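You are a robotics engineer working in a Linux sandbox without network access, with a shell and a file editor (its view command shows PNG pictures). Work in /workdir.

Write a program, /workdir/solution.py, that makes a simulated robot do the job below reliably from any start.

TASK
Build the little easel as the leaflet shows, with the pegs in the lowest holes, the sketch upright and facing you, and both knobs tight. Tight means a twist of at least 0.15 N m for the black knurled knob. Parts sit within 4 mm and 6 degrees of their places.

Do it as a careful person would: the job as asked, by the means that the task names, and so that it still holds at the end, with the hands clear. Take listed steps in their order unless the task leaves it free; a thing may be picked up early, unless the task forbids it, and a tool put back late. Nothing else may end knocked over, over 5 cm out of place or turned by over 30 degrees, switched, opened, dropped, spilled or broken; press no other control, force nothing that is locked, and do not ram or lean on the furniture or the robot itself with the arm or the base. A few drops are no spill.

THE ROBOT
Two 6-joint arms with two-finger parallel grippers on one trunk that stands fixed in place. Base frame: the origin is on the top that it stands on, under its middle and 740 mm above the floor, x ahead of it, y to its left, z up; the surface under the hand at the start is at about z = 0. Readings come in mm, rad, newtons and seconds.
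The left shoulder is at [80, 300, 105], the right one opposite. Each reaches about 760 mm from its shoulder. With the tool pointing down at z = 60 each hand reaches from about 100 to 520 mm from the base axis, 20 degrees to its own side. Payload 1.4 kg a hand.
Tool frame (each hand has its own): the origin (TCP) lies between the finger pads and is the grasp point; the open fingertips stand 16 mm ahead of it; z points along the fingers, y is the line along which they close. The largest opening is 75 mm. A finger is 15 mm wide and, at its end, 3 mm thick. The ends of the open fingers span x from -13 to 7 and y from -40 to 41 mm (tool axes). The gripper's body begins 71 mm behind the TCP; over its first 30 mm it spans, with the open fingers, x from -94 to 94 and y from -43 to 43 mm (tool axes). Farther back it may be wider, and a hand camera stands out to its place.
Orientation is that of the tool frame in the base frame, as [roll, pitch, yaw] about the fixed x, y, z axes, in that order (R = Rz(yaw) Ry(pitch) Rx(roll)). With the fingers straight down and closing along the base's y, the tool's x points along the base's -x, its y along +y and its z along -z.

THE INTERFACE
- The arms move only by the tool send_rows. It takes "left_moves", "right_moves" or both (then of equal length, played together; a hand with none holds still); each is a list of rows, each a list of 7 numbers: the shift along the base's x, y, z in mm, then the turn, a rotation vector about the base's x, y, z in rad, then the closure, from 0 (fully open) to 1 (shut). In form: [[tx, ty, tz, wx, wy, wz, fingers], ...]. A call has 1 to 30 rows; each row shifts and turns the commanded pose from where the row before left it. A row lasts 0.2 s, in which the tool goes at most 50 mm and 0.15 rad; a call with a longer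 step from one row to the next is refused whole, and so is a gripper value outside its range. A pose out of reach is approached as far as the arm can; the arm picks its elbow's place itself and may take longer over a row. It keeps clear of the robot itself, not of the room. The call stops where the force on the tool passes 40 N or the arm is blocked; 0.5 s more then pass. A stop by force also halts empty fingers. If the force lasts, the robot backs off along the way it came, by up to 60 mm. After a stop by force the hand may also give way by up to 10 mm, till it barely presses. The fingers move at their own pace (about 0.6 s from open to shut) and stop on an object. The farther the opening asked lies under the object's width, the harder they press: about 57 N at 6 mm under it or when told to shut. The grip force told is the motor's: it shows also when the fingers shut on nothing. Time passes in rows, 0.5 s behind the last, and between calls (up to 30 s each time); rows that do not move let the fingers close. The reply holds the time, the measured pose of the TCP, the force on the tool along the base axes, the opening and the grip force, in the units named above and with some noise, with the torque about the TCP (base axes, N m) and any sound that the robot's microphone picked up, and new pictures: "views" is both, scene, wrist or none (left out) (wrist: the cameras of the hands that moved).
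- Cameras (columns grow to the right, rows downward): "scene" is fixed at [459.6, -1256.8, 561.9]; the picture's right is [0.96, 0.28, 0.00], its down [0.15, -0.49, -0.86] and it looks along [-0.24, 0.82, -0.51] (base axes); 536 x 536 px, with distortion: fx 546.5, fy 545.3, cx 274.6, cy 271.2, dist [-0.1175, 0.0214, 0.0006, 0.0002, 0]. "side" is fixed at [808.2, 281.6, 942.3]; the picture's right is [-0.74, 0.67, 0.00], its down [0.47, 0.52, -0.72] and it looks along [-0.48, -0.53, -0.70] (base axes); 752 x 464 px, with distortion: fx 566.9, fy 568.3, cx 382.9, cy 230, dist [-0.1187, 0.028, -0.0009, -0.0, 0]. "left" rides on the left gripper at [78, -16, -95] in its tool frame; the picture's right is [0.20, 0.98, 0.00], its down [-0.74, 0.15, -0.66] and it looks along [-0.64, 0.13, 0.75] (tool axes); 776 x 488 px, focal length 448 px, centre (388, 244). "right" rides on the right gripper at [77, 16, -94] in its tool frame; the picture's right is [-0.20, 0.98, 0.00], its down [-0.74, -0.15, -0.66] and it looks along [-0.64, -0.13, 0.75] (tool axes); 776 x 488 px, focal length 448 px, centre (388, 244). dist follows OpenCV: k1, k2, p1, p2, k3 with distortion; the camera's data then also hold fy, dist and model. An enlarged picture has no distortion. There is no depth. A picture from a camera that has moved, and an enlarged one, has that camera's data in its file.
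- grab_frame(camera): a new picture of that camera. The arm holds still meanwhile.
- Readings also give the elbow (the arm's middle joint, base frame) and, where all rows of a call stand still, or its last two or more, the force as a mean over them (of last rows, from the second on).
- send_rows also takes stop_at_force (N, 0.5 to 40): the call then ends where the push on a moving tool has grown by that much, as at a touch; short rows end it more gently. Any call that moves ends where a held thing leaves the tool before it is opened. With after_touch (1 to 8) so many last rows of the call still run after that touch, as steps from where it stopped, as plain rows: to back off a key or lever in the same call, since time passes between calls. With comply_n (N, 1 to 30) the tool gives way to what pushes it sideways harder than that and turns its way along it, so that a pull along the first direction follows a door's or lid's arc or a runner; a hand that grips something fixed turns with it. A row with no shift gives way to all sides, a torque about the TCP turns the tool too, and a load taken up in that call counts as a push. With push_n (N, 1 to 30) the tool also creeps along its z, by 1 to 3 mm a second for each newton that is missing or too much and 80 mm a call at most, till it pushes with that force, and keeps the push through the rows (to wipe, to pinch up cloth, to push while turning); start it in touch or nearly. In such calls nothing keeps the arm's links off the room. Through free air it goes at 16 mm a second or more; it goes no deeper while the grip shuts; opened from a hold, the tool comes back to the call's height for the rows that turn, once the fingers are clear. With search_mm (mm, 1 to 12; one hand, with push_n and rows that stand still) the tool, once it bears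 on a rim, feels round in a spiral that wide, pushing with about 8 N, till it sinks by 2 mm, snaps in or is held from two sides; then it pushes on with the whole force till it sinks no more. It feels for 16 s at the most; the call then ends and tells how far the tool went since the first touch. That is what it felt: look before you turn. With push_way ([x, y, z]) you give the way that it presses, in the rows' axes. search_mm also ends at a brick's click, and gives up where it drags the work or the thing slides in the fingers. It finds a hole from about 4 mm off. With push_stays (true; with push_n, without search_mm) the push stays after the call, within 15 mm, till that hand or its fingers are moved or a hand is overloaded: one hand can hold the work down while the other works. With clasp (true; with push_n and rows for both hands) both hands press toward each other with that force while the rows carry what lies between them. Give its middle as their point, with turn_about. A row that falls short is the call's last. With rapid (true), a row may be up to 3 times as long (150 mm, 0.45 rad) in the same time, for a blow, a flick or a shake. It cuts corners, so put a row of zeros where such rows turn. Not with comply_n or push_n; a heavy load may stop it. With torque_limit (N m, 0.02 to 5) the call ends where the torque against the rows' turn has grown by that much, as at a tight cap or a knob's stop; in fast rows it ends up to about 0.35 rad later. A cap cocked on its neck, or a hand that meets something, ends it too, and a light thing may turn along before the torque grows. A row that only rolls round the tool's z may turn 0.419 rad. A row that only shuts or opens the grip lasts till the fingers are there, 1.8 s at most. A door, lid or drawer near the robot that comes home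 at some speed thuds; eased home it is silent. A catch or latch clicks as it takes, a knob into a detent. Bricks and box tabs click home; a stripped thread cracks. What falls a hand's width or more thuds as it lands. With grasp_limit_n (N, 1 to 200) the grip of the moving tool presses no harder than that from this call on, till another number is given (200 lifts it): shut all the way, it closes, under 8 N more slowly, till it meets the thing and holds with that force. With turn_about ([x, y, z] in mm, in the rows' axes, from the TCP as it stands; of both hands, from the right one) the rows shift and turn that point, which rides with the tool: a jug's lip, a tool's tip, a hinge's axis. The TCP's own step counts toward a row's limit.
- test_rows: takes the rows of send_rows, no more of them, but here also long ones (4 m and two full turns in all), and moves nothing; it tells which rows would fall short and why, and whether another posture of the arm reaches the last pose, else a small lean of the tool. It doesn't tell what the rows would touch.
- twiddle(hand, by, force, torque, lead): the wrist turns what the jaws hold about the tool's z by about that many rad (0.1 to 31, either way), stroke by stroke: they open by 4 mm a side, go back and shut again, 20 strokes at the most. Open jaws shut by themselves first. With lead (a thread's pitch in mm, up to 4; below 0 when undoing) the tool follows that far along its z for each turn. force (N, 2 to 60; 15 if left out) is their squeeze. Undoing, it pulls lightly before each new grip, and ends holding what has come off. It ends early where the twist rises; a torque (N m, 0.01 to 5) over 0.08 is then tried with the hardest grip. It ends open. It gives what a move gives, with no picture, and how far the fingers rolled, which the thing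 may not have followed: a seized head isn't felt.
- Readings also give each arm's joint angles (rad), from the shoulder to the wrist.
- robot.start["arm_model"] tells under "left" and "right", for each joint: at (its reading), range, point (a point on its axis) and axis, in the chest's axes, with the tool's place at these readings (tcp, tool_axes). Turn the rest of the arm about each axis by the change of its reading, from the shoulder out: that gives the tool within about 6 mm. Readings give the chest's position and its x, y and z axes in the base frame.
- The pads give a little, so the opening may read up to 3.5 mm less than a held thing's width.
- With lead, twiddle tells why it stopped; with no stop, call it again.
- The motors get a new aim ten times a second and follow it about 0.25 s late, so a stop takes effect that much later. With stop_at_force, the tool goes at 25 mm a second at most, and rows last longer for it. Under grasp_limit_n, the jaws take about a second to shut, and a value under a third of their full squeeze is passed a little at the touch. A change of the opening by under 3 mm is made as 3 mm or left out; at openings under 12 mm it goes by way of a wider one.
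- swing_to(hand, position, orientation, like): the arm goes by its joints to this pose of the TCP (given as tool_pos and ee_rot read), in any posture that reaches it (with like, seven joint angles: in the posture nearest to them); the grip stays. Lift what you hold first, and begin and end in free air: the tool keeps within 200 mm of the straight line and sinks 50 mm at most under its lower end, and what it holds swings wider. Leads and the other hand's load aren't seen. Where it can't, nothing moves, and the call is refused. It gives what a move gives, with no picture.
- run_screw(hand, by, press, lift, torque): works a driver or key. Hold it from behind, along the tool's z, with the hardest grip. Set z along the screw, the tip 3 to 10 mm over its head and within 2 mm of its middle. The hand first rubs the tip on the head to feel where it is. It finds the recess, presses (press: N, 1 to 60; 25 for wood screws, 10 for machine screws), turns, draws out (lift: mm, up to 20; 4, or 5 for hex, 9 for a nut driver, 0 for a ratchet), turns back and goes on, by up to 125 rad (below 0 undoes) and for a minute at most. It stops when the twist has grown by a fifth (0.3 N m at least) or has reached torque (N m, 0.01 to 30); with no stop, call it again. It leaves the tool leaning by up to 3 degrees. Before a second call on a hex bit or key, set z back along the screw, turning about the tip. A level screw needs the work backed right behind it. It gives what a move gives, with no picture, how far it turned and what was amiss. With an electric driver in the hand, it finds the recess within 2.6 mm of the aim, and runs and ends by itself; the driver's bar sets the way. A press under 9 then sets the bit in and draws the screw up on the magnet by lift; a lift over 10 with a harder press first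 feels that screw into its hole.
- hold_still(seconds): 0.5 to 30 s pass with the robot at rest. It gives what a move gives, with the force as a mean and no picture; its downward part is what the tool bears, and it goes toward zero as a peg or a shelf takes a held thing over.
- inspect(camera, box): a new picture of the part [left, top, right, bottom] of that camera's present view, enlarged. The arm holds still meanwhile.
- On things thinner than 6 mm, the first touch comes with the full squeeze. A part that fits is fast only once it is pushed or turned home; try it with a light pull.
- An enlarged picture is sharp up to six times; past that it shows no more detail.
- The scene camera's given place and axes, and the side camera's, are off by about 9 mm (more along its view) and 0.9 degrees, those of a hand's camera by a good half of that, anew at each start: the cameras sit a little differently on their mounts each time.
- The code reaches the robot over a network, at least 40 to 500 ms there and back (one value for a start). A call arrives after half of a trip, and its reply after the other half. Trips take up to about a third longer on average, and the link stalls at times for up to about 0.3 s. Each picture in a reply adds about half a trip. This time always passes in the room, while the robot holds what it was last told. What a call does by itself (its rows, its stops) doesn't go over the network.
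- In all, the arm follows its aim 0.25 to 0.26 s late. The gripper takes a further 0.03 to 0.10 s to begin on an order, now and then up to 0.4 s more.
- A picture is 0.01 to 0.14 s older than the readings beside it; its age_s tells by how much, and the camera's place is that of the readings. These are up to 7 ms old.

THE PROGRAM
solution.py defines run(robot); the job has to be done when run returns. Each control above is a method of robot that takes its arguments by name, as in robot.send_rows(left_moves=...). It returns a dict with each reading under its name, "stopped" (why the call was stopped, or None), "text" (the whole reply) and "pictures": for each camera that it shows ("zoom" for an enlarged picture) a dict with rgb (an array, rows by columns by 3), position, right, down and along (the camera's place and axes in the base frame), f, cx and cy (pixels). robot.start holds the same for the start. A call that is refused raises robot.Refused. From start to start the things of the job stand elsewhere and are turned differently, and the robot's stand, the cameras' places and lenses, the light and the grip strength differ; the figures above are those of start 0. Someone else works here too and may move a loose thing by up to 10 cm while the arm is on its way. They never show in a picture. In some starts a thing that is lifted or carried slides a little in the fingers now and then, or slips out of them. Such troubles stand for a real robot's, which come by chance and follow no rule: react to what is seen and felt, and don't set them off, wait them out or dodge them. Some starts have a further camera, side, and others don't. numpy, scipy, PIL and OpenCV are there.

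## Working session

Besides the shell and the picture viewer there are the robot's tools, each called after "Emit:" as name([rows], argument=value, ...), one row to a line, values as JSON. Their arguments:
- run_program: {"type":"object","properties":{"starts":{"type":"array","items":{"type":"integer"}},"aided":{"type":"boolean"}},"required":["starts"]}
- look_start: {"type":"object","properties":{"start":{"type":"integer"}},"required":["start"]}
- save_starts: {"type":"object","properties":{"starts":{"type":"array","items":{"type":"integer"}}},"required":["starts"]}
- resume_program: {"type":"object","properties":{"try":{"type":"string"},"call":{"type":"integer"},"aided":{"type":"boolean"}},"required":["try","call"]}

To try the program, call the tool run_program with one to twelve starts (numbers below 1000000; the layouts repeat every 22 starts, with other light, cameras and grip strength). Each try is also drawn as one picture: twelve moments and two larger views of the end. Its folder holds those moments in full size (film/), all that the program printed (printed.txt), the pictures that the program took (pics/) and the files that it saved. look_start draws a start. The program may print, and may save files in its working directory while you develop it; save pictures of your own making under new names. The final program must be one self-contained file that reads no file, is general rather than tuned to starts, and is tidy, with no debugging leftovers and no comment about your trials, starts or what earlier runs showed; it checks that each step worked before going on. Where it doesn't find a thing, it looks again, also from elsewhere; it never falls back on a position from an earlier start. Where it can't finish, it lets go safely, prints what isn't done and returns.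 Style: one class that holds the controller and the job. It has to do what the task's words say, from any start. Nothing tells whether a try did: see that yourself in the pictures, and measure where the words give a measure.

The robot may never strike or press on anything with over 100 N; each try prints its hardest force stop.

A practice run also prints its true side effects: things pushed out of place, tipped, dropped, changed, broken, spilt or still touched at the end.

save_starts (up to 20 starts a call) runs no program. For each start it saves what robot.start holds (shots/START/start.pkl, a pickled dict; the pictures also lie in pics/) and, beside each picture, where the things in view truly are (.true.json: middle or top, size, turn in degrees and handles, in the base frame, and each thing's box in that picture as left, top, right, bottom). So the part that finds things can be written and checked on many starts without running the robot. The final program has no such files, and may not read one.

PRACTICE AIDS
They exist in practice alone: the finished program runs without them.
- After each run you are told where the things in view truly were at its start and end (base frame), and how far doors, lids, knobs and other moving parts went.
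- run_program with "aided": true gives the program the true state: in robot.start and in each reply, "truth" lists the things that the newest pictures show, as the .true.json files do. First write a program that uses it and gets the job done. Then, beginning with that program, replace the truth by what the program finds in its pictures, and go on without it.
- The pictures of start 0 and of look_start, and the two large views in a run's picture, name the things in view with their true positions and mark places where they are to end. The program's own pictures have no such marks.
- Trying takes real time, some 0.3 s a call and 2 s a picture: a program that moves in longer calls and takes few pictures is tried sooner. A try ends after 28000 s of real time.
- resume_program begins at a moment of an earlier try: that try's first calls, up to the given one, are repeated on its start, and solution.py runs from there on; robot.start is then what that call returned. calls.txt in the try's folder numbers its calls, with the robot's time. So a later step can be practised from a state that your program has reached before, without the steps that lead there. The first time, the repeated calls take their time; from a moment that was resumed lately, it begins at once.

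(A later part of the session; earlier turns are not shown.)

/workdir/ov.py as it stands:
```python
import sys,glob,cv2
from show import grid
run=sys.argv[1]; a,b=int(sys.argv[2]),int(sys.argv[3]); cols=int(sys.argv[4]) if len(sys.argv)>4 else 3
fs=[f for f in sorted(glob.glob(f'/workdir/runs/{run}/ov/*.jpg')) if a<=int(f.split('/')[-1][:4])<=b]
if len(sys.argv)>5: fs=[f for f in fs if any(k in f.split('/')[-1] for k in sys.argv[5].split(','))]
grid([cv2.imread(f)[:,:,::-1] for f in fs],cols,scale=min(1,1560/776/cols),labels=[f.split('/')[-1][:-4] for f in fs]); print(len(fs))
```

Emit:
resume_program(try="017_start0", call=105, aided=true)

```text
start 0: the program crashed; ended at 629 s after 289 calls; force stops 0; side effects: easel ledge is still touched; picture: runs/018_start0/film.png
truly, at the start (base frame, mm): easel plinth middle [273.0, -285.0, 14.0], turned 92.0 degrees; easel upright middle [326.0, -451.0, 9.0], turned 82.0 degrees; easel brace middle [240.0, -95.0, 31.0], turned 90.0 degrees; ledge peg middle [245.0, -8.0, 31.0], turned 90.0 degrees; easel upright middle [334.0, -513.0, 9.0], turned 88.0 degrees; easel brace middle [240.0, -50.0, 31.0], turned 90.0 degrees; ledge peg middle [245.0, 36.0, 31.0], turned 90.0 degrees; dust trough middle [409.0, -305.0, 8.0], turned 84.0 degrees; easel ledge middle [186.0, -681.0, 12.0], turned 86.0 degrees; cornfield sketch middle [180.0, -30.0, 56.0], turned 90.0 degrees; dark clamp bar middle [284.0, -648.0, 10.0], turned 88.0 degrees; easel top rail middle [376.0, -685.0, 7.0], turned 75.0 degrees; black knurled knob middle [374.0, -96.0, 8.0], turned 114.0 degrees; black knurled knob middle [312.0, -52.0, 8.0], turned 95.0 degrees
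truly, at the end (base frame, mm): easel plinth middle [411.0, -238.0, 14.0], turned 4.0 degrees; easel upright middle [350.0, -235.0, 121.0], turned -176.0 degrees; easel brace middle [348.0, -201.0, 39.0], turned 4.0 degrees; ledge peg middle [351.0, -245.0, 70.0], turned -179.0 degrees; easel upright middle [470.0, -228.0, 121.0], turned -176.0 degrees; easel brace middle [468.0, -192.0, 39.0], turned 4.0 degrees; ledge peg middle [471.0, -253.0, 69.0], turned 176.0 degrees; dust trough middle [415.0, -286.0, 31.0], turned 4.0 degrees; easel ledge middle [403.0, -254.0, 234.0], turned -6.0 degrees; cornfield sketch middle [180.0, -30.0, 56.0], turned 90.0 degrees; dark clamp bar middle [284.0, -648.0, 10.0], turned 88.0 degrees; easel top rail middle [376.0, -685.0, 7.0], turned 75.0 degrees; black knurled knob middle [374.0, -96.0, 8.0], turned 114.0 degrees; black knurled knob middle [312.0, -52.0, 8.0], turned 95.0 degrees
brace 1 TRUE[-34.1 -60.7  39. ] err[-0.2  0.3  0.8] yaw0 tilt0
CK brace1 call 149 t 236 real 133 send 97 grab 20 insp 7
brace 2 TRUE[-34.4  60.   39. ] err[-0.6  0.1 -0.1] yaw0 tilt0
CK brace2 call 184 t 287 real 229 send 165 grab 33 insp 13
peg 1 TRUE[ 10. -61.  70.] err[-0.1  0.9 -0.4] yaw178 tilt92
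CK peg1 call 231 t 373 real 378 send 278 grab 53 insp 20
peg 2 TRUE[24.4 60.  69. ] err[-19.    0.1   1.2] yaw175 tilt93
CK peg2 call 286 t 464 real 514 send 382 grab 72 insp 25
Traceback (most recent call last):
  File "solution.py", line 19, in run
    b.log('STEP',n); b.step(n); b.log(n,b.off_seat(n)); b.check([n]); b.save(n.replace(' ',''))
                     ~~~~~~^^^
  File "/workdir/job.py", line 315, in step
    self.insert(name)
    ~~~~~~~~~~~^^^^^^
  File "/workdir/job.py", line 225, in insert
    raise Setback(f"the {name} does not go in")
core.Setback: the ledge does not go in
```

```bash
cd /workdir; grep -v "see \|grab_frame\|inspect" runs/018_start0/log.txt | sed -n '/STEP peg 1/,/STEP ledge/p' | cut -c1-175
```

```text
STEP peg 1
slide upright 1 20 [ 396.69 -252.68 -100.  ] [ 0.   -9.27 81.63]
#185 t298 r 30r [ -40.8 -243.6  180.7] [-17.1 -31.7   1.6] c0.57  -> [ 358.9 -412.   265.5] F [3.9 0.2 3. ] T [-0.02 -0.1  -0.06] w 32.2 g 0.1 
#186 t302 r 18r [ -64.6   88.  -139.9] [-1.7 15.7 57.2] c0.57  -> [ 290.8 -326.7  121.3] F [-0.4 -0.5 -2.2] T [-0.04 -0.01 -0.1 ] w 32.2 g 0.1 
#188 t304 r 5r [ 17.9  16.7 -26.7] [0.  0.1 0.7] c0.57  -> [ 307.8 -304.6   95.8] F [-1.4 -1.6  2.7] T [0.08 0.03 0.09] w 32.2 g 0.0 
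#190 t306 r 5r [ 17.8   6.1 -10.6] [-0.4  0.  -1.5] c0.57  -> [ 326.4 -298.9   85.6] F [-0.5 -3.1  2.5] T [0.06 0.07 0.08] w 32.2 g 0.1 
#191 t307 r 1r [0. 0. 0.] [0. 0. 0.] c1.00 {'grasp_limit_n': 200} -> [ 326.4 -299.1   85.2] F [-5.3  0.9  1.9] T [-0.08  0.14  0.07] w 17.0 g 56.9 
#192 t312 r 22r [ 4.7 54.   6.9] [  2.5  -2.9 -44.2] c1.00  -> [ 333.6 -234.4   93.3] F [-0.8 -1.9 -2.8] T [-0.13 -0.24  0.65] w 17.4 g 57.5 
#193 t313 r 4r [-2.3 -8.6 -0.3] [-0.3 -0.2 -3.3] c1.00  -> [ 332.4 -242.9   93.4] F [ 1.2  0.5 -0.8] T [-0.06 -0.09  0.45] w 17.4 g 56.8 
#194 t314 r 2r [ 3.6 10.6  1.2] [ 1.5 -0.2  3. ] c1.00  -> [ 333.1 -242.5   93.6] F [-2.3  3.5  2.2] T [-0.13  0.15  0.14] w 17.4 g 57.6 
#195 t315 r 1r [0. 0. 0.] [0. 0. 0.] c0.57 {'grasp_limit_n': 200} -> [ 333.2 -242.7   93.8] F [-1.7 -2.6 -1.2] T [ 0.02 -0.07  0.08] w 32.2 g 0.1 
#196 t317 r 5r [-38.6   6.8  21.7] [ 0.2 -0.3  0.2] c0.57  -> [ 295.6 -236.1  117.4] F [1.9 1.4 1. ] T [ 0.07 -0.04  0.06] w 32.2 g 0.1 
#198 t324 r 30r [-28.7 194.4 -19.3] [-16.3  53.1 123.7] c0.57  -> [267.6 -44.9  94.7] F [-5.3 -1.6 -0.8] T [-0.06 -0.05 -0.08] w 32.2 g 0.1 
#199 t325 r 2r [0. 0. 0.] [0. 0. 0.] c0.57  -> [266.8 -44.3  95. ] F [-5.3 -1.9 -1.1] T [-0.04 -0.1  -0.05] w 32.2 g 0.1 
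#201 t327 r 5r [ -5.6  18.1 -28.4] [0.4 1.4 0.6] c0.57  -> [260.1 -28.7  68. ] F [-2.1 -2.3 -0.2] T [-0.07 -0.03  0.  ] w 32.2 g 0.1 
#203 t329 r 6r [ -7.7  15.9 -17.6] [ 0.6  0.1 -0.4] c0.57  -> [252.7 -11.3  50.9] F [ 0.7 -1.5  1.5] T [-0.1  -0.03  0.  ] w 32.2 g 0.0 
#204 t330 r 3r [-0.5 -2.5 -0.8] [-0.1  0.  -0.1] c0.57  -> [251.4 -13.7  48.5] F [ 3.1  2.1 -0.6] T [-0.06 -0.02  0.  ] w 32.2 g 0.0 
#205 t332 r 3r [ 0.4 -0.8  0.9] [ 0.1 -0.2 -0.1] c0.57  -> [252.2 -14.4  48.5] F [ 1.7  2.5 -1.3] T [-0.08 -0.03  0.03] w 32.2 g 0.1 
#206 t332 r 1r [0. 0. 0.] [0. 0. 0.] c1.00 {'grasp_limit_n': 200} -> [251.9 -13.4  49.9] F [5.  2.4 0. ] T [-0.05  0.06  0.01] w 16.6 g 56.9 
#207 t334 r 7r [-0.2 -0.2 40.1] [ 0. -0.  0.] c1.00  -> [254.  -13.   87.4] F [-0.4 -0.1 -3. ] T [ 0.02 -0.09 -0.01] w 16.6 g 56.9 
ways [1.17 0.42 0.52 0.42]
#208 t342 r 30r [ 143.3 -264.5  146.5] [ 42.1   7.4 -82.5] c1.00  -> [ 397.3 -280.2  237. ] F [-1.8  2.1 -0.9] T [-0.06 -0.09 -0.02] w 16.6 g 56.8 
#209 t348 r 30r [ -58.6  -38.3 -148.4] [ 72.   90.4 -78.6] c1.00  -> [ 335.7 -317.1   86.1] F [ 2.8 -2.7 -0.5] T [-0.11 -0.02  0.06] w 16.6 g 56.6 
#210 t350 r 7r [-18.2   5.6 -12.8] [ 6.2  8.9 -5.3] c1.00  -> [ 318.6 -311.3   72.9] F [-0.8  1.2  3. ] T [-0.11 -0.05  0.06] w 16.6 g 56.9 
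#214 t354 r 4r [ 1.5 17.4 -3.1] [ 2.9  0.7 -0.1] c1.00  -> [ 317.  -292.8   71.9] F [-2.2 -0.3  3. ] T [-0.05  0.08  0.1 ] w 16.6 g 57.1 
hover peg 1 [-2.01 -2.59  0.71]
#216 t355 r 3r [ 2.5  0.1 -1. ] [-0.9 -0.7  0.5] c1.00  -> [ 319.4 -292.6   70.4] F [-1.7  0.5  1.5] T [-0.06  0.03  0.06] w 16.6 g 57.7 
#217 t356 r 3r [ 1.4 -0.6  0.3] [-0.4 -0.1  0.3] c1.00  -> [ 323.1 -293.    70.6] F [-0.7 -0.4 -2.1] T [0.02 0.02 0.01] w 16.6 g 57.3 
#218 t358 r 3r [-1.2 -0.4  0.3] [-0.2 -0.   0.1] c1.00  -> [ 323.3 -293.2   71.4] F [ 2.3 -3.7 -2.2] T [0.04 0.   0.02] w 16.6 g 56.8 
hover peg 1 [-0.62  3.04 -0.05]
#220 t359 r 3r [-2.2  0.1 -0.1] [-0.4  0.1  0.1] c1.00  -> [ 321.9 -293.4   71.9] F [ 2.8 -2.3 -2. ] T [ 0.05  0.02 -0.06] w 16.6 g 56.9 
#221 t361 r 3r [-0.4 -0.1 -0.2] [-0.3  0.1  0.3] c1.00  -> [ 322.  -293.2   71.5] F [-0.7  0.4 -2.9] T [ 0.03 -0.06 -0.02] w 16.6 g 56.8 
hover peg 1 [-0.6   1.52 -0.47]
#223 t362 r 3r [-1.1 -0.3 -0.2] [-0.3  0.1  0. ] c1.00  -> [ 321.4 -293.6   71. ] F [ 2.1 -1.9 -2.6] T [ 0.02 -0.03 -0.05] w 16.6 g 56.9 
#224 t367 r 20r [ 6.7 12.7  5.1] [-7.1  0.6  6.9] c1.00  -> [ 326.3 -282.3   75.4] F [-2.2  1.4 -0.9] T [-0.01 -0.12 -0.01] w 16.6 g 57.6 
led in peg 1 [ 0.63 -0.27 24.21 -0.22  0.23  0.91]
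#226 t369 r 5r [ 2.9 21.9 -0.1] [-0.8  0.  -0.1] c1.00  -> [ 328.7 -261.6   75.5] F [ 4.1 -4.8  0.2] T [-0.08  0.03  0.03] w 16.6 g 56.6 
#227 t370 r 1r [-2.2 -2.6 -0.5] [-0.5  0.3  0.4] c1.00  -> [ 328.9 -261.8   75.5] F [-0.1 -1.  -2.8] T [ 0.01 -0.09 -0.03] w 16.6 g 57.0 
#228 t371 r 1r [0. 0. 0.] [0. 0. 0.] c0.63 {'grasp_limit_n': 200} -> [ 328.8 -262.8   76.5] F [ 1.8 -0.5 -0.1] T [ 0.01 -0.06 -0.03] w 27.8 g 0.0 
#229 t373 r 5r [ -4.  -29.9  26.5] [0.2 0.3 0.3] c0.63  -> [ 324.5 -291.2  103.3] F [-4.   4.2  0.6] T [ 0.02 -0.04 -0.06] w 27.8 g 0.0 
peg 1 [ 0.06 -0.01  4.27  0.09  1.09 -0.02]
== peg 1 TRUE[ 10. -61.  70.] err[-0.1  0.9 -0.4] yaw178 tilt92
== CK peg1 call 231 t 373 real 378 send 278 grab 53 insp 20
STEP peg 2
#232 t381 r 30r [ 70.   64.8 259.5] [ -61.5 -119.3   46.3] c0.57  -> [ 388.2 -225.4  360.4] F [-2.4  0.5 -4.1] T [0.07 0.15 0.04] w 31.4 g 0.0 
#233 t387 r 30r [-105.6  203.9 -273.3] [-70.6   1.4  68.1] c0.57  -> [287.5 -25.3  88. ] F [-5.7 -2.4 -1.5] T [-0.08 -0.04 -0.01] w 31.4 g 0.0 
#234 t389 r 6r [-11.4  26.5   0.8] [ 5.  -5.2 11.3] c0.57  -> [275.1   0.4  89.2] F [-4.5 -2.8 -0.6] T [-0.07 -0.01 -0.03] w 31.4 g 0.1 
#236 t391 r 5r [-10.4  21.4 -25.8] [1.2 0.2 1.2] c0.57  -> [266.3  21.7  63.6] F [-0.3 -1.9  2.6] T [-0.04 -0.06  0.07] w 31.4 g 0.0 
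#238 t393 r 5r [-13.1  11.7 -15.9] [-0.1  0.8 -0.6] c0.57  -> [254.6  33.8  48.4] F [0.6 0.2 2.4] T [-0.1  -0.05  0.03] w 31.4 g 0.0 
#239 t394 r 3r [-1.1 -1.8 -0.9] [-0.1  0.1 -0. ] c0.57  -> [254.1  33.5  46. ] F [-3.8 -3.7 -0.6] T [-0.01 -0.09 -0.02] w 31.4 g 0.1 
#240 t395 r 3r [-0.8 -1.7  0.8] [-0.1 -0.1 -0.1] c0.57  -> [252.9  32.1  45.4] F [4.  4.6 0.2] T [-0.04 -0.09  0.01] w 31.4 g 0.1 
#241 t396 r 1r [0. 0. 0.] [0. 0. 0.] c1.00 {'grasp_limit_n': 200} -> [253.1  32.1  45.5] F [1.9 1.6 0.5] T [-0.07  0.01  0.  ] w 16.3 g 56.8 
#242 t398 r 7r [-0.2 -0.2 40.1] [ 0. -0. -0.] c1.00  -> [253.   31.4  84.4] F [ 0.7 -0.1 -2.3] T [ 0.01 -0.08  0.05] w 16.3 g 57.0 
ways [ inf 0.42 1.45 0.42]
#243 t405 r 30r [ 310.1 -138.1  168.8] [ 33.4  58.7 -97.3] c1.00  -> [ 559.7 -106.7  253.9] F [-10.7   0.1  -5.4] T [-0.03  0.07 -0.01] w 16.3 g 57.3 
#244 t412 r 30r [-118.5 -212.2 -178.8] [ 24.4  93.4 -58.1] c1.00  -> [ 441.3 -317.4   79.7] F [-2.5  0.7  3.3] T [0.05 0.01 0.  ] w 16.3 g 56.9 
#248 t414 r 4r [ 1.7 13.9 -9.2] [ 2.7 -0.1 -0.5] c1.00  -> [ 441.7 -304.8   66.5] F [ 2.9 -2.   0.8] T [-0.06  0.06  0.08] w 16.3 g 56.7 
hover peg 2 [ 5.86 -1.53  1.68]
#250 t416 r 3r [1.1 1.2 3.4] [ 1.1 -0.6 -0.1] c1.00  -> [ 443.4 -304.4   69. ] F [-4.7  3.1 -0.2] T [-0.09  0.03  0.03] w 16.3 g 56.8 
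#251 t417 r 3r [0.8 0.2 1.9] [ 0.5 -0.3  0.2] c1.00  -> [ 445.2 -303.9   70.8] F [-0.6  0.4  0.1] T [-0.12  0.    0.06] w 16.3 g 56.8 
#252 t418 r 3r [-0.5 -0.2  0.7] [0.2 0.1 0.2] c1.00  -> [ 444.9 -304.3   72. ] F [-1.3  1.8  0.8] T [-0.08 -0.01 -0.02] w 16.3 g 56.6 
hover peg 2 [-0.99  1.61 -0.  ]
#254 t420 r 3r [-1.4  0.2 -0.9] [ 0.2  0.1 -0.2] c1.00  -> [ 441.7 -303.    69.9] F [ 4.4 -3.2 -0.2] T [-0.03  0.1   0.01] w 16.3 g 57.3 
#255 t422 r 3r [ 1.8 -1.1  1.1] [-0.2 -0.4 -0. ] c1.00  -> [ 445.6 -304.6   72.1] F [-5.   3.  -0.1] T [-0.08 -0.01 -0.02] w 16.3 g 57.3 
#256 t423 r 3r [-1.   0.1 -0.5] [ 0.1  0.2 -0.1] c1.00  -> [ 444.4 -303.8   71.6] F [ 3.  -1.2  0.9] T [-0.07  0.05  0.05] w 16.3 g 57.0 
#257 t427 r 20r [ 5.8 13.   4.5] [-7.   0.7  6.9] c1.00  -> [ 449.7 -294.2   74.7] F [-7.1  1.6 -1.2] T [ 0.02 -0.06 -0.04] w 16.3 g 56.8 
led in peg 2 [ 2.36  1.29 27.55  0.65 -0.71  0.13]
#259 t429 r 5r [ -1.8 -12.1   0.5] [ 0.1 -0.1  0.7] c1.00  -> [ 448.2 -303.5   78.2] F [-7.1  4.9 -0.7] T [-0.08  0.    0.  ] w 16.3 g 57.1 
#260 t431 r 5r [-1.2  1.7  2.7] [-7.1  0.1 -7.6] c1.00  -> [ 446.  -299.9   81.9] F [ 5.1 -2.2 -0.3] T [0.07 0.   0.02] w 16.3 g 56.8 
hover peg 2 [-2.87 -0.89 -2.2 ]
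#262 t433 r 3r [ 0.6 -1.4 -0.9] [-1.5 -0.  -0.1] c1.00  -> [ 446.5 -300.6   80.3] F [ 1.5 -3.1 -2.9] T [ 0.1  -0.03  0.  ] w 16.3 g 57.5 
#263 t434 r 3r [ 0.9 -1.7  0.5] [ 0.  -0.  -0.3] c1.00  -> [ 446.6 -302.3   80. ] F [-1.6 -0.8 -1.5] T [ 0.06 -0.02  0.  ] w 16.3 g 56.5 
#264 t435 r 3r [ 0.8 -0.5  0.7] [ 0.  -0.1 -0.2] c1.00  -> [ 448.5 -303.3   81.2] F [-2.9  1.3 -1.3] T [ 0.02 -0.02  0.05] w 16.3 g 56.6 
hover peg 2 [-1.14  1.22  0.5 ]
#266 t437 r 3r [-0.9  0.5 -0.7] [-0.2  0.1 -0.1] c1.00  -> [ 448.4 -303.4   81.1] F [ 4.1 -2.3 -0.4] T [0.07 0.01 0.  ] w 16.3 g 57.0 
#267 t442 r 20r [ 2.7 13.1 -4.5] [7.  0.1 7.5] c1.00  -> [ 451.1 -295.4   73.5] F [-5.5  0.   0.5] T [-0.13 -0.02 -0.03] w 16.3 g 57.3 
led in peg 2 [ 5.29  2.38 29.35  0.85 -2.23  0.  ]
#269 t444 r 5r [ -2.1 -12.3   0.8] [ 0.1 -0.   0.6] c1.00  -> [ 448.8 -303.6   75.9] F [-5.7  2.8 -0.4] T [-0.1  -0.02  0.01] w 16.3 g 57.2 
#270 t445 r 5r [4.5 1.4 6.1] [-5.5  0.9  7.4] c1.00  -> [ 455.  -301.6   85. ] F [-6.8  3.6 -0.8] T [ 0.03 -0.06 -0.06] w 16.3 g 56.9 
hover peg 2 [-5.16  2.93 -0.05]
#272 t447 r 3r [-1.8  0.3 -3.2] [-0.9  0.4  0.2] c1.00  -> [ 452.6 -301.    82.6] F [ 1.2 -1.6  0.9] T [0.1  0.03 0.01] w 16.3 g 57.1 
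#273 t448 r 3r [ 0.4 -0.5 -0.9] [-0.5 -0.   0. ] c1.00  -> [ 451.4 -301.1   80. ] F [ 5.3 -4.2  1.4] T [ 0.13 -0.02  0.  ] w 16.3 g 57.6 
#274 t449 r 3r [ 1.3 -0.4  1. ] [-0.1 -0.2 -0.1] c1.00  -> [ 453.8 -301.7   81.7] F [ 3.1 -1.3  1.2] T [ 0.07 -0.06  0.  ] w 16.3 g 57.6 
hover peg 2 [-0.76  1.03  0.05]
#276 t451 r 3r [-0.9  0.1 -0.7] [ 0.1  0.2 -0.2] c1.00  -> [ 452.8 -301.2   80.9] F [ 3.4 -1.8 -0.1] T [ 0.06 -0.02  0.01] w 16.3 g 57.1 
#277 t452 r 3r [ 0.3 -0.5  0.1] [ 0.1  0.1 -0.1] c1.00  -> [ 452.7 -301.3   80. ] F [ 5.4 -2.9  0.5] T [ 0.11  0.02 -0.02] w 16.3 g 57.0 
#278 t454 r 3r [ 0.4 -0.5  0.8] [ 0.2 -0.2  0.1] c1.00  -> [ 453.  -302.2   80.4] F [-3.1  0.9 -1. ] T [ 0.05 -0.02  0.  ] w 16.3 g 57.3 
#279 t458 r 20r [-2.1 13.9 -3.9] [ 7.  -0.9 -6.9] c1.00  -> [ 449.7 -289.5   74.9] F [ 6.1 -4.  -0.5] T [0.   0.07 0.05] w 16.3 g 57.0 
led in peg 2 [ 3.66 -1.04 21.05 -0.8  -0.43 -1.04]
#281 t460 r 5r [ 2.5 19.4  1.8] [-0.2 -0.7 -0.2] c1.00  -> [ 451.9 -272.9   75.3] F [ 5.  -8.1  0.2] T [-0.04  0.    0.03] w 16.3 g 56.9 
#282 t461 r 1r [-1.5 -4.  -3. ] [-1.1  0.3  0.6] c1.00  -> [ 451.8 -273.7   74.9] F [ 0.3 -1.4  0.6] T [0.09 0.05 0.  ] w 16.3 g 56.6 
#283 t462 r 1r [0. 0. 0.] [0. 0. 0.] c0.63 {'grasp_limit_n': 200} -> [ 451.7 -273.4   75. ] F [ 4.2 -2.8 -0.3] T [ 0.   -0.02  0.01] w 28.1 g 0.1 
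#284 t464 r 5r [ -3.8 -29.2  27.2] [0.1 0.2 0.2] c0.63  -> [ 450.1 -301.6  105.3] F [-6.7  4.4 -0.6] T [ 0.03 -0.04 -0.03] w 28.1 g 0.1 
peg 2 [ 0. -0.  0. -0.  0.  0.]
== peg 2 TRUE[24.4 60.  69. ] err[-19.    0.1   1.2] yaw175 tilt93
== CK peg2 call 286 t 464 real 514 send 382 grab 72 insp 25
STEP ledge
```

```bash
cd /workdir; python3 ov.py 018_start0 205 232 4
```

```text
9
```

View /workdir/m.png

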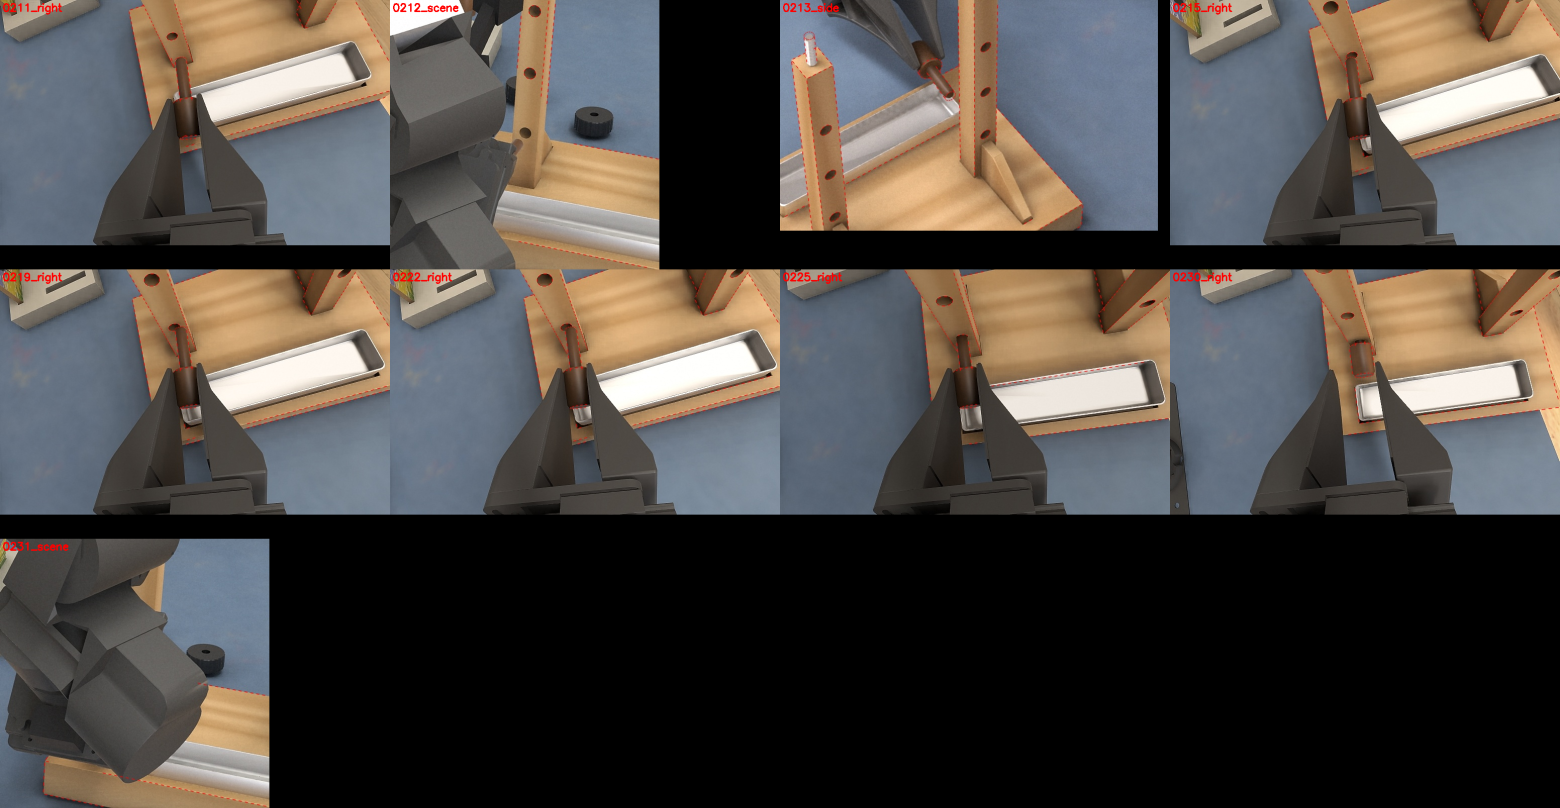

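```bash
cd /workdir; grep -v "grab_frame\|inspect" runs/018_start0/log.txt | sed -n '/STEP ledge/,$p' | grep -v "see right \(plinth\|upright\)" | cut -c1-165 | head -110
```

```text
STEP ledge
#287 t472 r 17r [-260.9 -380.5  -23.5] [-46.7   5.5  -3.1] c0.13  -> [ 187.6 -680.    80.6] F [-0.6  2.  -0.7] T [ 0.07 -0.07 -0.06] w 65.1 g 0.0 
   see right ledge: share 1.00 n 141 odds 2.7 d [-6.5 -0.4  0.9] [ 0.   0.6 -0.1]
#289 t474 r 5r [ -9.5  -2.6 -35.7] [ 0.2  0.5 -0.6] c0.13  -> [ 177.9 -683.4   45.7] F [0.1 2.  1.9] T [ 0.07 -0.02 -0.01] w 65.1 g 0.0 
   see right ledge: share 1.00 n 171 odds 2.0 d [-2.6 -0.6 -0.5] [-0.2  0.3 -0.2]
#291 t476 r 5r [ -1.3   0.3 -23.6] [ 0.3  0.1 -0.2] c0.13  -> [ 176.6 -683.6   21.7] F [-0.7 -0.4  2.5] T [ 0.06 -0.02 -0.01] w 65.1 g 0.1 
#292 t477 r 3r [1.  0.1 0.2] [ 0.  -0.1 -0.1] c0.13  -> [ 176.5 -683.7   21.4] F [-1.7  8.2 -1.1] T [ 0.01  0.   -0.01] w 65.1 g 0.0 
#293 t478 r 3r [1.2 0.2 0.4] [-0.1 -0.1  0. ] c0.13  -> [ 177.5 -683.5   21.2] F [-2.6  7.5 -0.3] T [ 0.02 -0.01  0.01] w 65.1 g 0.1 
#294 t480 r 1r [0. 0. 0.] [0. 0. 0.] c1.00 {'grasp_limit_n': 200} -> [ 177.6 -684.    21.3] F [-1.8  8.6  0.1] T [-0.11  0.01 -0.01] w 50.7 g 57.1 
#295 t482 r 7r [-0.   0.2 40. ] [-0. -0. -0.] c1.00  -> [ 178.3 -685.9   56.7] F [ 1.7 -3.6 -3.9] T [-0.05  0.   -0.02] w 50.7 g 57.1 
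#296 t486 r 18r [124.9 228.9 -12.2] [ -4.2  -4.8 -59.9] c1.00  -> [ 301.5 -454.6   49. ] F [-0.3 -1.6  0.9] T [0.03 0.   0.04] w 50.7 g 57.1 
   see right ledge: share 0.99 n 168 odds 0.4 d [ 0.   0.4 -0. ] [-0.3  0.2 -0. ]
#298 t488 r 4r [  2.2   0.3 -26.6] [-0.4 -0.8 -0.1] c1.00  -> [ 302.7 -454.8   22.6] F [-1.4 -0.4  1. ] T [-0.02  0.03  0.02] w 50.7 g 56.4 
#299 t489 r 3r [ 1.1 -0.5 -0.2] [ 0.1 -0.4  0.1] c1.00  -> [ 304.1 -454.9   22.5] F [-1.2 -0.1  0.5] T [0.07 0.04 0.01] w 50.7 g 57.2 
#300 t490 r 4r [ 0.  -0.5 -5.2] [ 0.3 -0.2 -0.1] c1.00  -> [ 303.  -456.4   18. ] F [ 2.  -0.1  5.8] T [-0.21  0.3  -0.03] w 50.7 g 57.2 
#301 t491 r 1r [-1.1 -1.   0.7] [-0.2 -0.1 -0.5] c1.00  -> [ 302.8 -456.8   18. ] F [-1.   4.3  5.3] T [-0.25  0.29 -0.1 ] w 50.7 g 57.2 
#302 t492 r 1r [0. 0. 0.] [0. 0. 0.] c0.19 {'grasp_limit_n': 200} -> [ 304.1 -457.4   17.7] F [ 1.6 -1.2  1.6] T [0.   0.02 0.04] w 60.7 g 0.0 
   see right ledge: share 1.00 n 203 odds 0.9 d [ 1.4 -0.2 -0.8] [ 0.   0.1 -0.5]
#304 t494 r 5r [-0.3  0.1 35.2] [-0. -0.  0.] c0.19  -> [ 305.5 -458.6   51.1] F [ 0.6 -0.1 -3.3] T [-0.09 -0.01  0.01] w 60.7 g 0.1 
#305 t501 r 30r [-119.5  -17.4   40.6] [ -3.4 -49.7 138.6] c0.13  -> [ 186.  -475.    90.3] F [ 1.1  0.8 -2.9] T [-0.07  0.1  -0.04] w 64.8 g 0.1 
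#306 t504 r 12r [  3.  -30.8 -28.6] [-17.  -20.1  26.4] c0.13  -> [ 186.9 -501.9   65.6] F [1.3 0.5 3. ] T [-0.03  0.22  0.01] w 64.8 g 0.1 
   see right ledge: share 0.90 n 83 odds 3.6 d [-3.2 -0.9 -2.1] [-0.1  0.6 -0.7]
#308 t506 r 5r [ 17.2   3.  -34.1] [-1.4 -1.4  0.3] c0.13  -> [ 204.4 -500.7   31.6] F [0.  0.3 4.3] T [-0.08  0.37 -0.01] w 64.8 g 0.0 
   see right ledge: share 1.00 n 79 odds 3.4 d [-1.2  0.6 -1.5] [-0.4  0.5 -0. ]
#310 t508 r 5r [ 14.2   7.  -15.6] [ 0.2  0.1 -0.8] c0.13  -> [ 217.4 -495.6   14. ] F [-1.1 -0.7  0.4] T [-0.01  0.11  0.02] w 64.8 g 0.1 
#311 t509 r 3r [0.3 1.9 1.5] [ 0.7 -0.   0. ] c0.13  -> [ 218.8 -495.5   15.2] F [-1.   3.   0.5] T [-0.1   0.06  0.03] w 64.8 g 0.2 
#312 t510 r 3r [-0.7  2.   0.6] [0.6 0.2 0. ] c0.13  -> [ 218.5 -493.8   16.1] F [-0.9  1.6 -0.8] T [-0.1   0.05  0.  ] w 64.8 g 0.1 
#313 t512 r 1r [0. 0. 0.] [0. 0. 0.] c1.00 {'grasp_limit_n': 200} -> [ 218.5 -493.5   16.2] F [-1.  -0.9 -0.6] T [-0.06  0.04 -0.05] w 50.3 g 57.5 
#314 t514 r 7r [ 0.1 -0.1 40.2] [-0. -0. -0.] c1.00  -> [ 218.8 -493.2   54.3] F [-0.2 -0.1 -3.9] T [-0.12  0.01 -0.02] w 50.3 g 57.1 
ways [0.42 0.45 0.46 3.12]
#315 t519 r 25r [ 96.3 241.1 238.3] [ -1.6  -4.5 -31. ] c1.00  -> [ 309.3 -250.8  292.1] F [ 3.8 -0.1  3.7] T [-0.03  0.22  0.07] w 50.3 g 56.7 
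   see right ledge: share 1.00 n 36 odds 0.6 d [-0.1  0.6  2. ] [ 0.8  0.2 -0. ]
   see scene upright 1: share 0.38 n 94 odds 2.7 d [-0.2  0.7 -0.1] [-0.2 -0.  -0. ]
   see scene upright 2: share 0.08 n 74 odds 0.6 d [ 0.  -0.1 -0.1] [ 0.  0. -0.]
   see scene ledge: share 0.98 n 165 odds 3.5 d [-2.2 -1.3  0.5] [-0.9  0.5  0.9]
   see side upright 1: share 0.14 n 99 odds 0.8 d [-0.1  0.1 -0.1] [-0. -0. -0.]
   see side upright 2: share 0.18 n 50 odds 0.4 d [-0.  -0.1  0. ] [ 0. -0.  0.]
   see side ledge: share 0.99 n 193 odds 4.9 d [-3.5 -0.9 -1.8] [-0.3  0.   0.8]
#319 t522 r 3r [ 5.3 -0.6 -4.1] [-0.  -1.2 -1.2] c1.00  -> [ 314.8 -251.1  287.2] F [ 1.2 -0.4  3.1] T [0.03 0.23 0.1 ] w 50.3 g 57.1 
#320 t523 r 3r [ 0.9 -0.5 -0.7] [ 0.1 -0.5 -0.6] c1.00  -> [ 315.5 -252.   286.5] F [ 3.  -0.9  2.8] T [-0.02  0.22  0.1 ] w 50.3 g 56.5 
#321 t525 r 6r [  0.5   0.1 -32. ] [ 0.2 -0.4  0.1] c1.00  -> [ 316.2 -252.7  253.7] F [2.7 1.3 3. ] T [-0.02  0.24  0.04] w 50.3 g 56.2 
   see right ledge: share 0.98 n 44 odds 1.4 d [ 0.4  0.4 -0.3] [-0.1 -0.2  0. ]
hover ledge [ 2.86  0.44 -1.43]
#323 t526 r 3r [-0.1  1.6  1. ] [0.2 0.  0.4] c1.00  -> [ 315.8 -251.6  254.5] F [ 1.8 -0.3 -0.3] T [-0.04  0.19 -0.02] w 50.3 g 56.6 
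#324 t528 r 3r [0.4 0.7 0.3] [0.1 0.2 0.1] c1.00  -> [ 315.9 -251.4  254.4] F [-1.6 -2.  -3.3] T [-0.04  0.22  0.01] w 50.3 g 57.0 
#325 t529 r 3r [0.3 0.6 0.4] [0.1 0.2 0.1] c1.00  -> [ 316.9 -251.4  255.1] F [-2.2 -1.4 -6.3] T [-0.06  0.17 -0.04] w 50.3 g 56.7 
   see right ledge: share 1.00 n 44 odds 0.9 d [ 0.4  0.3 -0. ] [-0.  -0.1 -0.1]
hover ledge [2.36 0.93 0.27]
#327 t530 r 3r [-0.4  1.4  0. ] [-0.   0.2  0.3] c1.00  -> [ 318.3 -249.6  256. ] F [-2.6 -2.  -7.5] T [ 0.04  0.06 -0.06] w 50.3 g 56.7 
#328 t532 r 3r [-1.6 -0.2 -1. ] [-0.1  0.2  0.2] c1.00  -> [ 317.2 -249.9  255.2] F [2.9 0.2 3.1] T [ 0.04  0.12 -0.09] w 50.3 g 56.8 
#329 t533 r 3r [-0.8 -0.1 -0.4] [-0.   0.2  0.2] c1.00  -> [ 316.4 -250.1  255.4] F [3.4 0.8 3.2] T [ 0.01  0.11 -0.07] w 50.3 g 57.1 
   see right ledge: share 1.00 n 42 odds 0.6 d [0.3 0.1 0.1] [ 0.1 -0.  -0.1]
hover ledge [2.   0.19 1.12]
#331 t534 r 3r [ 0.1  1.  -0.5] [-0.1  0.3  0.4] c1.00  -> [ 316.6 -249.6  255.2] F [-0.4 -0.5 -2. ] T [ 0.08  0.08 -0.13] w 50.3 g 56.5 
#332 t536 r 3r [-0.2  0.3 -0.4] [-0.1  0.2  0.2] c1.00  -> [ 316.4 -249.3  255.2] F [ 0.2 -1.5  0. ] T [ 0.08  0.07 -0.12] w 50.3 g 56.9 
#333 t537 r 3r [-0.1  0.  -0.4] [0.  0.2 0.1] c1.00  -> [ 317.  -248.9  254.4] F [-2.6 -3.4 -5.6] T [ 0.06  0.01 -0.14] w 50.3 g 56.9 
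#334 t543 r 30r [ -6.9   7.6 -32. ] [-4.  -3.7 -0. ] c1.00  -> [ 318.2 -242.   233.8] F [-1.4 -2.3  9.4] T [ 0.16  0.03 -0.16] w 50.3 g 56.5 
#335 t545 r 4r [ 2.6 -3.4 -0. ] [-0.  0. -0.] c1.00  -> [ 320. -245.  233.] F [-3.2 -0.1  8.6] T [ 0.1  -0.12 -0.16] w 50.3 g 57.6 
   see right ledge: share 1.00 n 46 odds 0.8 d [0.6 0.2 1.4] [ 1.  -0.1 -0.2]
led in ledge [  2.26   9.9  135.02   4.4    0.86  -1.32]
#337 t547 r 6r [-0.6  0.8 22.7] [0.1 1.2 0.4] c1.00  -> [ 312.1 -246.8  246.2] F [-2.3 -0.8 -6.6] T [ 0.01  0.   -0.24] w 50.3 g 56.7 
#338 t548 r 4r [-4.2 -1.1 -3.8] [ 3.8 -4.3  0.3] c1.00  -> [ 304.6 -248.6  239.3] F [1.  2.4 3.2] T [-0.08  0.23 -0.21] w 50.3 g 57.3 
   see right ledge: share 1.00 n 48 odds 0.5 d [0.4 0.  0.1] [ 0.1 -0.  -0.2]
hover ledge [ 2.5  -3.83 -6.45]
#340 t550 r 3r [2.7 1.2 3.1] [ 0.7 -1.   0.1] c1.00  -> [ 304.6 -248.4  239.7] F [2.2 1.9 2.2] T [-0.07  0.28 -0.26] w 50.3 g 56.6 
#341 t551 r 3r [2.7 0.9 2.7] [ 0.5 -0.8  0. ] c1.00  -> [ 306.8 -247.8  241.9] F [ 0.7  1.4 -1.7] T [-0.08  0.32 -0.26] w 50.3 g 57.0 
#342 t552 r 3r [0.9 0.2 1. ] [ 0.1 -0.2  0. ] c1.00  -> [ 307.5 -248.   242.3] F [-1.5 -0.3 -2.5] T [-0.07  0.29 -0.25] w 50.3 g 56.9 
   see right ledge: share 1.00 n 49 odds 0.4 d [ 0.4  0.  -0.3] [-0.2 -0.  -0.2]
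hover ledge [ 1.68 -1.16 -2.66]
#344 t554 r 3r [0.8 0.8 1.3] [ 0.  -0.4  0.2] c1.00  -> [ 308.  -246.9  243.5] F [1.4 1.8 1.5] T [-0.03  0.3  -0.3 ] w 50.3 g 56.9 
#345 t555 r 3r [ 0.6 -0.3  0.4] [ 0.1 -0.3 -0. ] c1.00  -> [ 309.  -247.5  243.9] F [-2.9 -0.2 -1.9] T [-0.05  0.31 -0.3 ] w 50.3 g 57.5 
   see right ledge: share 1.00 n 49 odds 0.3 d [ 0.3  0.1 -0. ] [-0.  -0.  -0.2]
hover ledge [ 1.33 -0.26 -1.19]
#347 t556 r 3r [0.2 0.6 0.5] [-0.  -0.2  0.2] c1.00  -> [ 309.1 -247.3  245.1] F [0.5 1.9 2.4] T [-0.02  0.3  -0.32] w 50.3 g 57.2 
#348 t558 r 3r [-0.2  0.2 -0.7] [-0.2  0.2  0.1] c1.00  -> [ 309.5 -246.6  244.7] F [-0.4 -3.   2.8] T [ 0.    0.26 -0.23] w 50.3 g 56.9 
#349 t559 r 3r [-0.6 -0.5 -0.5] [ 0.   0.3 -0.2] c1.00  -> [ 310.6 -246.8  244.5] F [-1.5 -2.4 -4. ] T [ 0.    0.15 -0.26] w 50.3 g 57.1 
#350 t566 r 30r [  5.2   5.4 -21.3] [-3.6  4.8 -0. ] c1.00  -> [ 322.7 -242.9  234.5] F [-6.8 -1.5  0.9] T [ 0.07 -0.19 -0.28] w 50.3 g 57.2 
#351 t567 r 4r [-3.3 -2.7 -0. ] [-0.  0. -0.] c1.00  -> [ 320.4 -244.6  235.2] F [-0.8  1.3  5.3] T [ 0.02 -0.15 -0.31] w 50.3 g 56.9 
   see right ledge: share 1.00 n 43 odds 0.2 d [0.2 0.  0.4] [ 0.2 -0.  -0.1]
led in ledge [  1.78   9.47 133.62   3.28   0.89  -1.07]
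#353 t569 r 6r [ 0.2  0.7 23.6] [0.1 0.2 0.2] c1.00  -> [ 314.9 -245.   250.6] F [-2.1 -2.6 -7. ] T [-0.02  0.07 -0.32] w 50.3 g 57.3 
#354 t570 r 4r [1.3 4.6 6.5] [-3.6  5.8  0.4] c1.00  -> [ 320.3 -239.6  261.9] F [-2.2 -5.1 -4.8] T [ 0.   -0.12 -0.27] w 50.3 g 57.1 
   see right ledge: share 1.00 n 45 odds 0.2 d [ 0.2 -0.2 -0.2] [-0.1 -0.  -0.1]
hover ledge [1.96 3.68 5.34]
#356 t572 r 3r [-2.2  1.6 -2.9] [-0.3  0.8  0.2] c1.00  -> [ 318.5 -237.6  259.4] F [-1.3 -5.2 -5. ] T [ 0.03 -0.05 -0.27] w 50.3 g 56.6 
#357 t573 r 3r [-1.1 -0.9 -1.4] [-0.1  0.1 -0.1] c1.00  -> [ 317.5 -238.3  258.1] F [1.5 0.4 2.4] T [ 0.01 -0.04 -0.3 ] w 50.3 g 57.8 
   see right ledge: share 1.00 n 45 odds 0.2 d [ 0.1  0.1 -0. ] [-0.  -0.  -0.1]
hover ledge [ 2.24 -0.23 -0.67]
#359 t575 r 3r [0.2 1.1 0.2] [ 0.1 -0.1  0.3] c1.00  -> [ 316.8 -237.7  257.6] F [ 3.3 -1.3  3.6] T [-0.02 -0.01 -0.3 ] w 50.3 g 56.6 
#360 t576 r 3r [0.6 0.5 0.4] [ 0.2 -0.2  0.1] c1.00  -> [ 316.6 -237.2  257.5] F [ 1.1 -2.5  0.7] T [ 0.02 -0.03 -0.33] w 50.3 g 56.7 
#361 t577 r 3r [ 0.8 -0.   0.5] [ 0.2 -0.2  0. ] c1.00  -> [ 316.1 -238.8  257.2] F [0.5 0.4 3.3] T [-0.06  0.01 -0.38] w 50.3 g 57.2 
#362 t584 r 30r [ -5.8  -5.4 -33.1] [ 3.7 -4.7  0.2] c1.00  -> [ 318.1 -243.7  233.6] F [ 0.6 -2.4  8.3] T [ 0.04  0.01 -0.32] w 50.3 g 57.4 
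#363 t585 r 4r [3.3 2.8 0. ] [ 0. -0.  0.] c1.00  -> [ 320.2 -242.1  231.8] F [-3.4 -5.   4. ] T [ 0.04 -0.09 -0.28] w 50.3 g 57.2 
   see right ledge: share 1.00 n 47 odds 0.5 d [0.2 0.2 1.6] [ 1.1 -0.  -0.1]
led in ledge [ -1.12   8.18 132.81   4.16   0.26  -0.02]
#365 t587 r 6r [-0.  -1.1 21.4] [ 0.2  1.3 -0.6] c1.00  -> [ 314.2 -241.7  244.7] F [-2.2 -1.7 -7. ] T [ 0.   -0.05 -0.34] w 50.3 g 57.1 
#366 t589 r 4r [-4.9  2.5 -0.1] [-4.  -3.6 -0.3] c1.00  -> [ 307.5 -234.9  243.5] F [4.1 0.4 2.7] T [-0.05  0.3  -0.18] w 50.3 g 57.1 
   see right ledge: share 1.00 n 49 odds 0.2 d [ 0.2  0.1 -0. ] [-0.  -0.  -0.1]
hover ledge [-4.09 -4.21 -4.35]
#368 t590 r 3r [ 2.3 -1.9  1.7] [-0.4 -1.  -0.9] c1.00  -> [ 308.2 -235.4  244.3] F [ 2.8 -1.2 -0.5] T [-0.03  0.35 -0.08] w 50.3 g 56.8 
#369 t592 r 3r [ 1.7 -2.1  1. ] [-0.1 -0.6 -0.9] c1.00  -> [ 309.3 -235.6  244.8] F [3.5 0.8 1.3] T [-0.06  0.29 -0.03] w 50.3 g 56.9 
#370 t593 r 3r [ 0.7 -2.2  0.6] [-0.3 -0.2 -0.5] c1.00  -> [ 310.1 -236.9  245.4] F [1.7 2.5 2.1] T [ 0.    0.25 -0.06] w 50.3 g 56.8 
   see right ledge: share 1.00 n 49 odds 0.2 d [ 0.2  0.  -0. ] [-0.  -0.  -0.1]
hover ledge [-2.19 -0.28 -0.73]
#372 t594 r 3r [ 0.  -1.1  0.7] [-0.5  0.1 -0.3] c1.00  -> [ 311.4 -236.4  246.3] F [-1.2 -0.4 -5.7] T [0.08 0.13 0.03] w 50.3 g 57.4 
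#373 t595 r 3r [-1.  -1.8 -0.3] [-0.3  0.1 -0.3] c1.00  -> [ 311.6 -237.6  246.3] F [ 1.1  2.  -1.7] T [0.1  0.14 0.03] w 50.3 g 57.0 
#374 t597 r 3r [-1.2 -1.  -0.3] [-0.3  0.1  0. ] c1.00  -> [ 311.2 -237.8  246.9] F [ 0.5  0.2 -2.2] T [0.16 0.1  0.04] w 50.3 g 57.2 
#375 t603 r 30r [  4.9  -9.1 -23.6] [3.8 4.  0. ] c1.00  -> [ 326.1 -249.1  235.9] F [-2.4 -0.2  2.6] T [ 0.01 -0.12  0.06] w 50.3 g 57.6 
#376 t604 r 4r [-2.6  3.5  0. ] [ 0. -0.  0.] c1.00  -> [ 325.  -244.   235.1] F [-2.1 -2.9  2.4] T [ 0.05 -0.15  0.16] w 50.3 g 56.9 
   see right ledge: share 0.98 n 45 odds 0.2 d [ 0.1 -0.   0. ] [ 0.  -0.  -0.1]
```

```bash
cd /workdir; python3 ov.py 018_start0 287 345 4
```

```text
15
```

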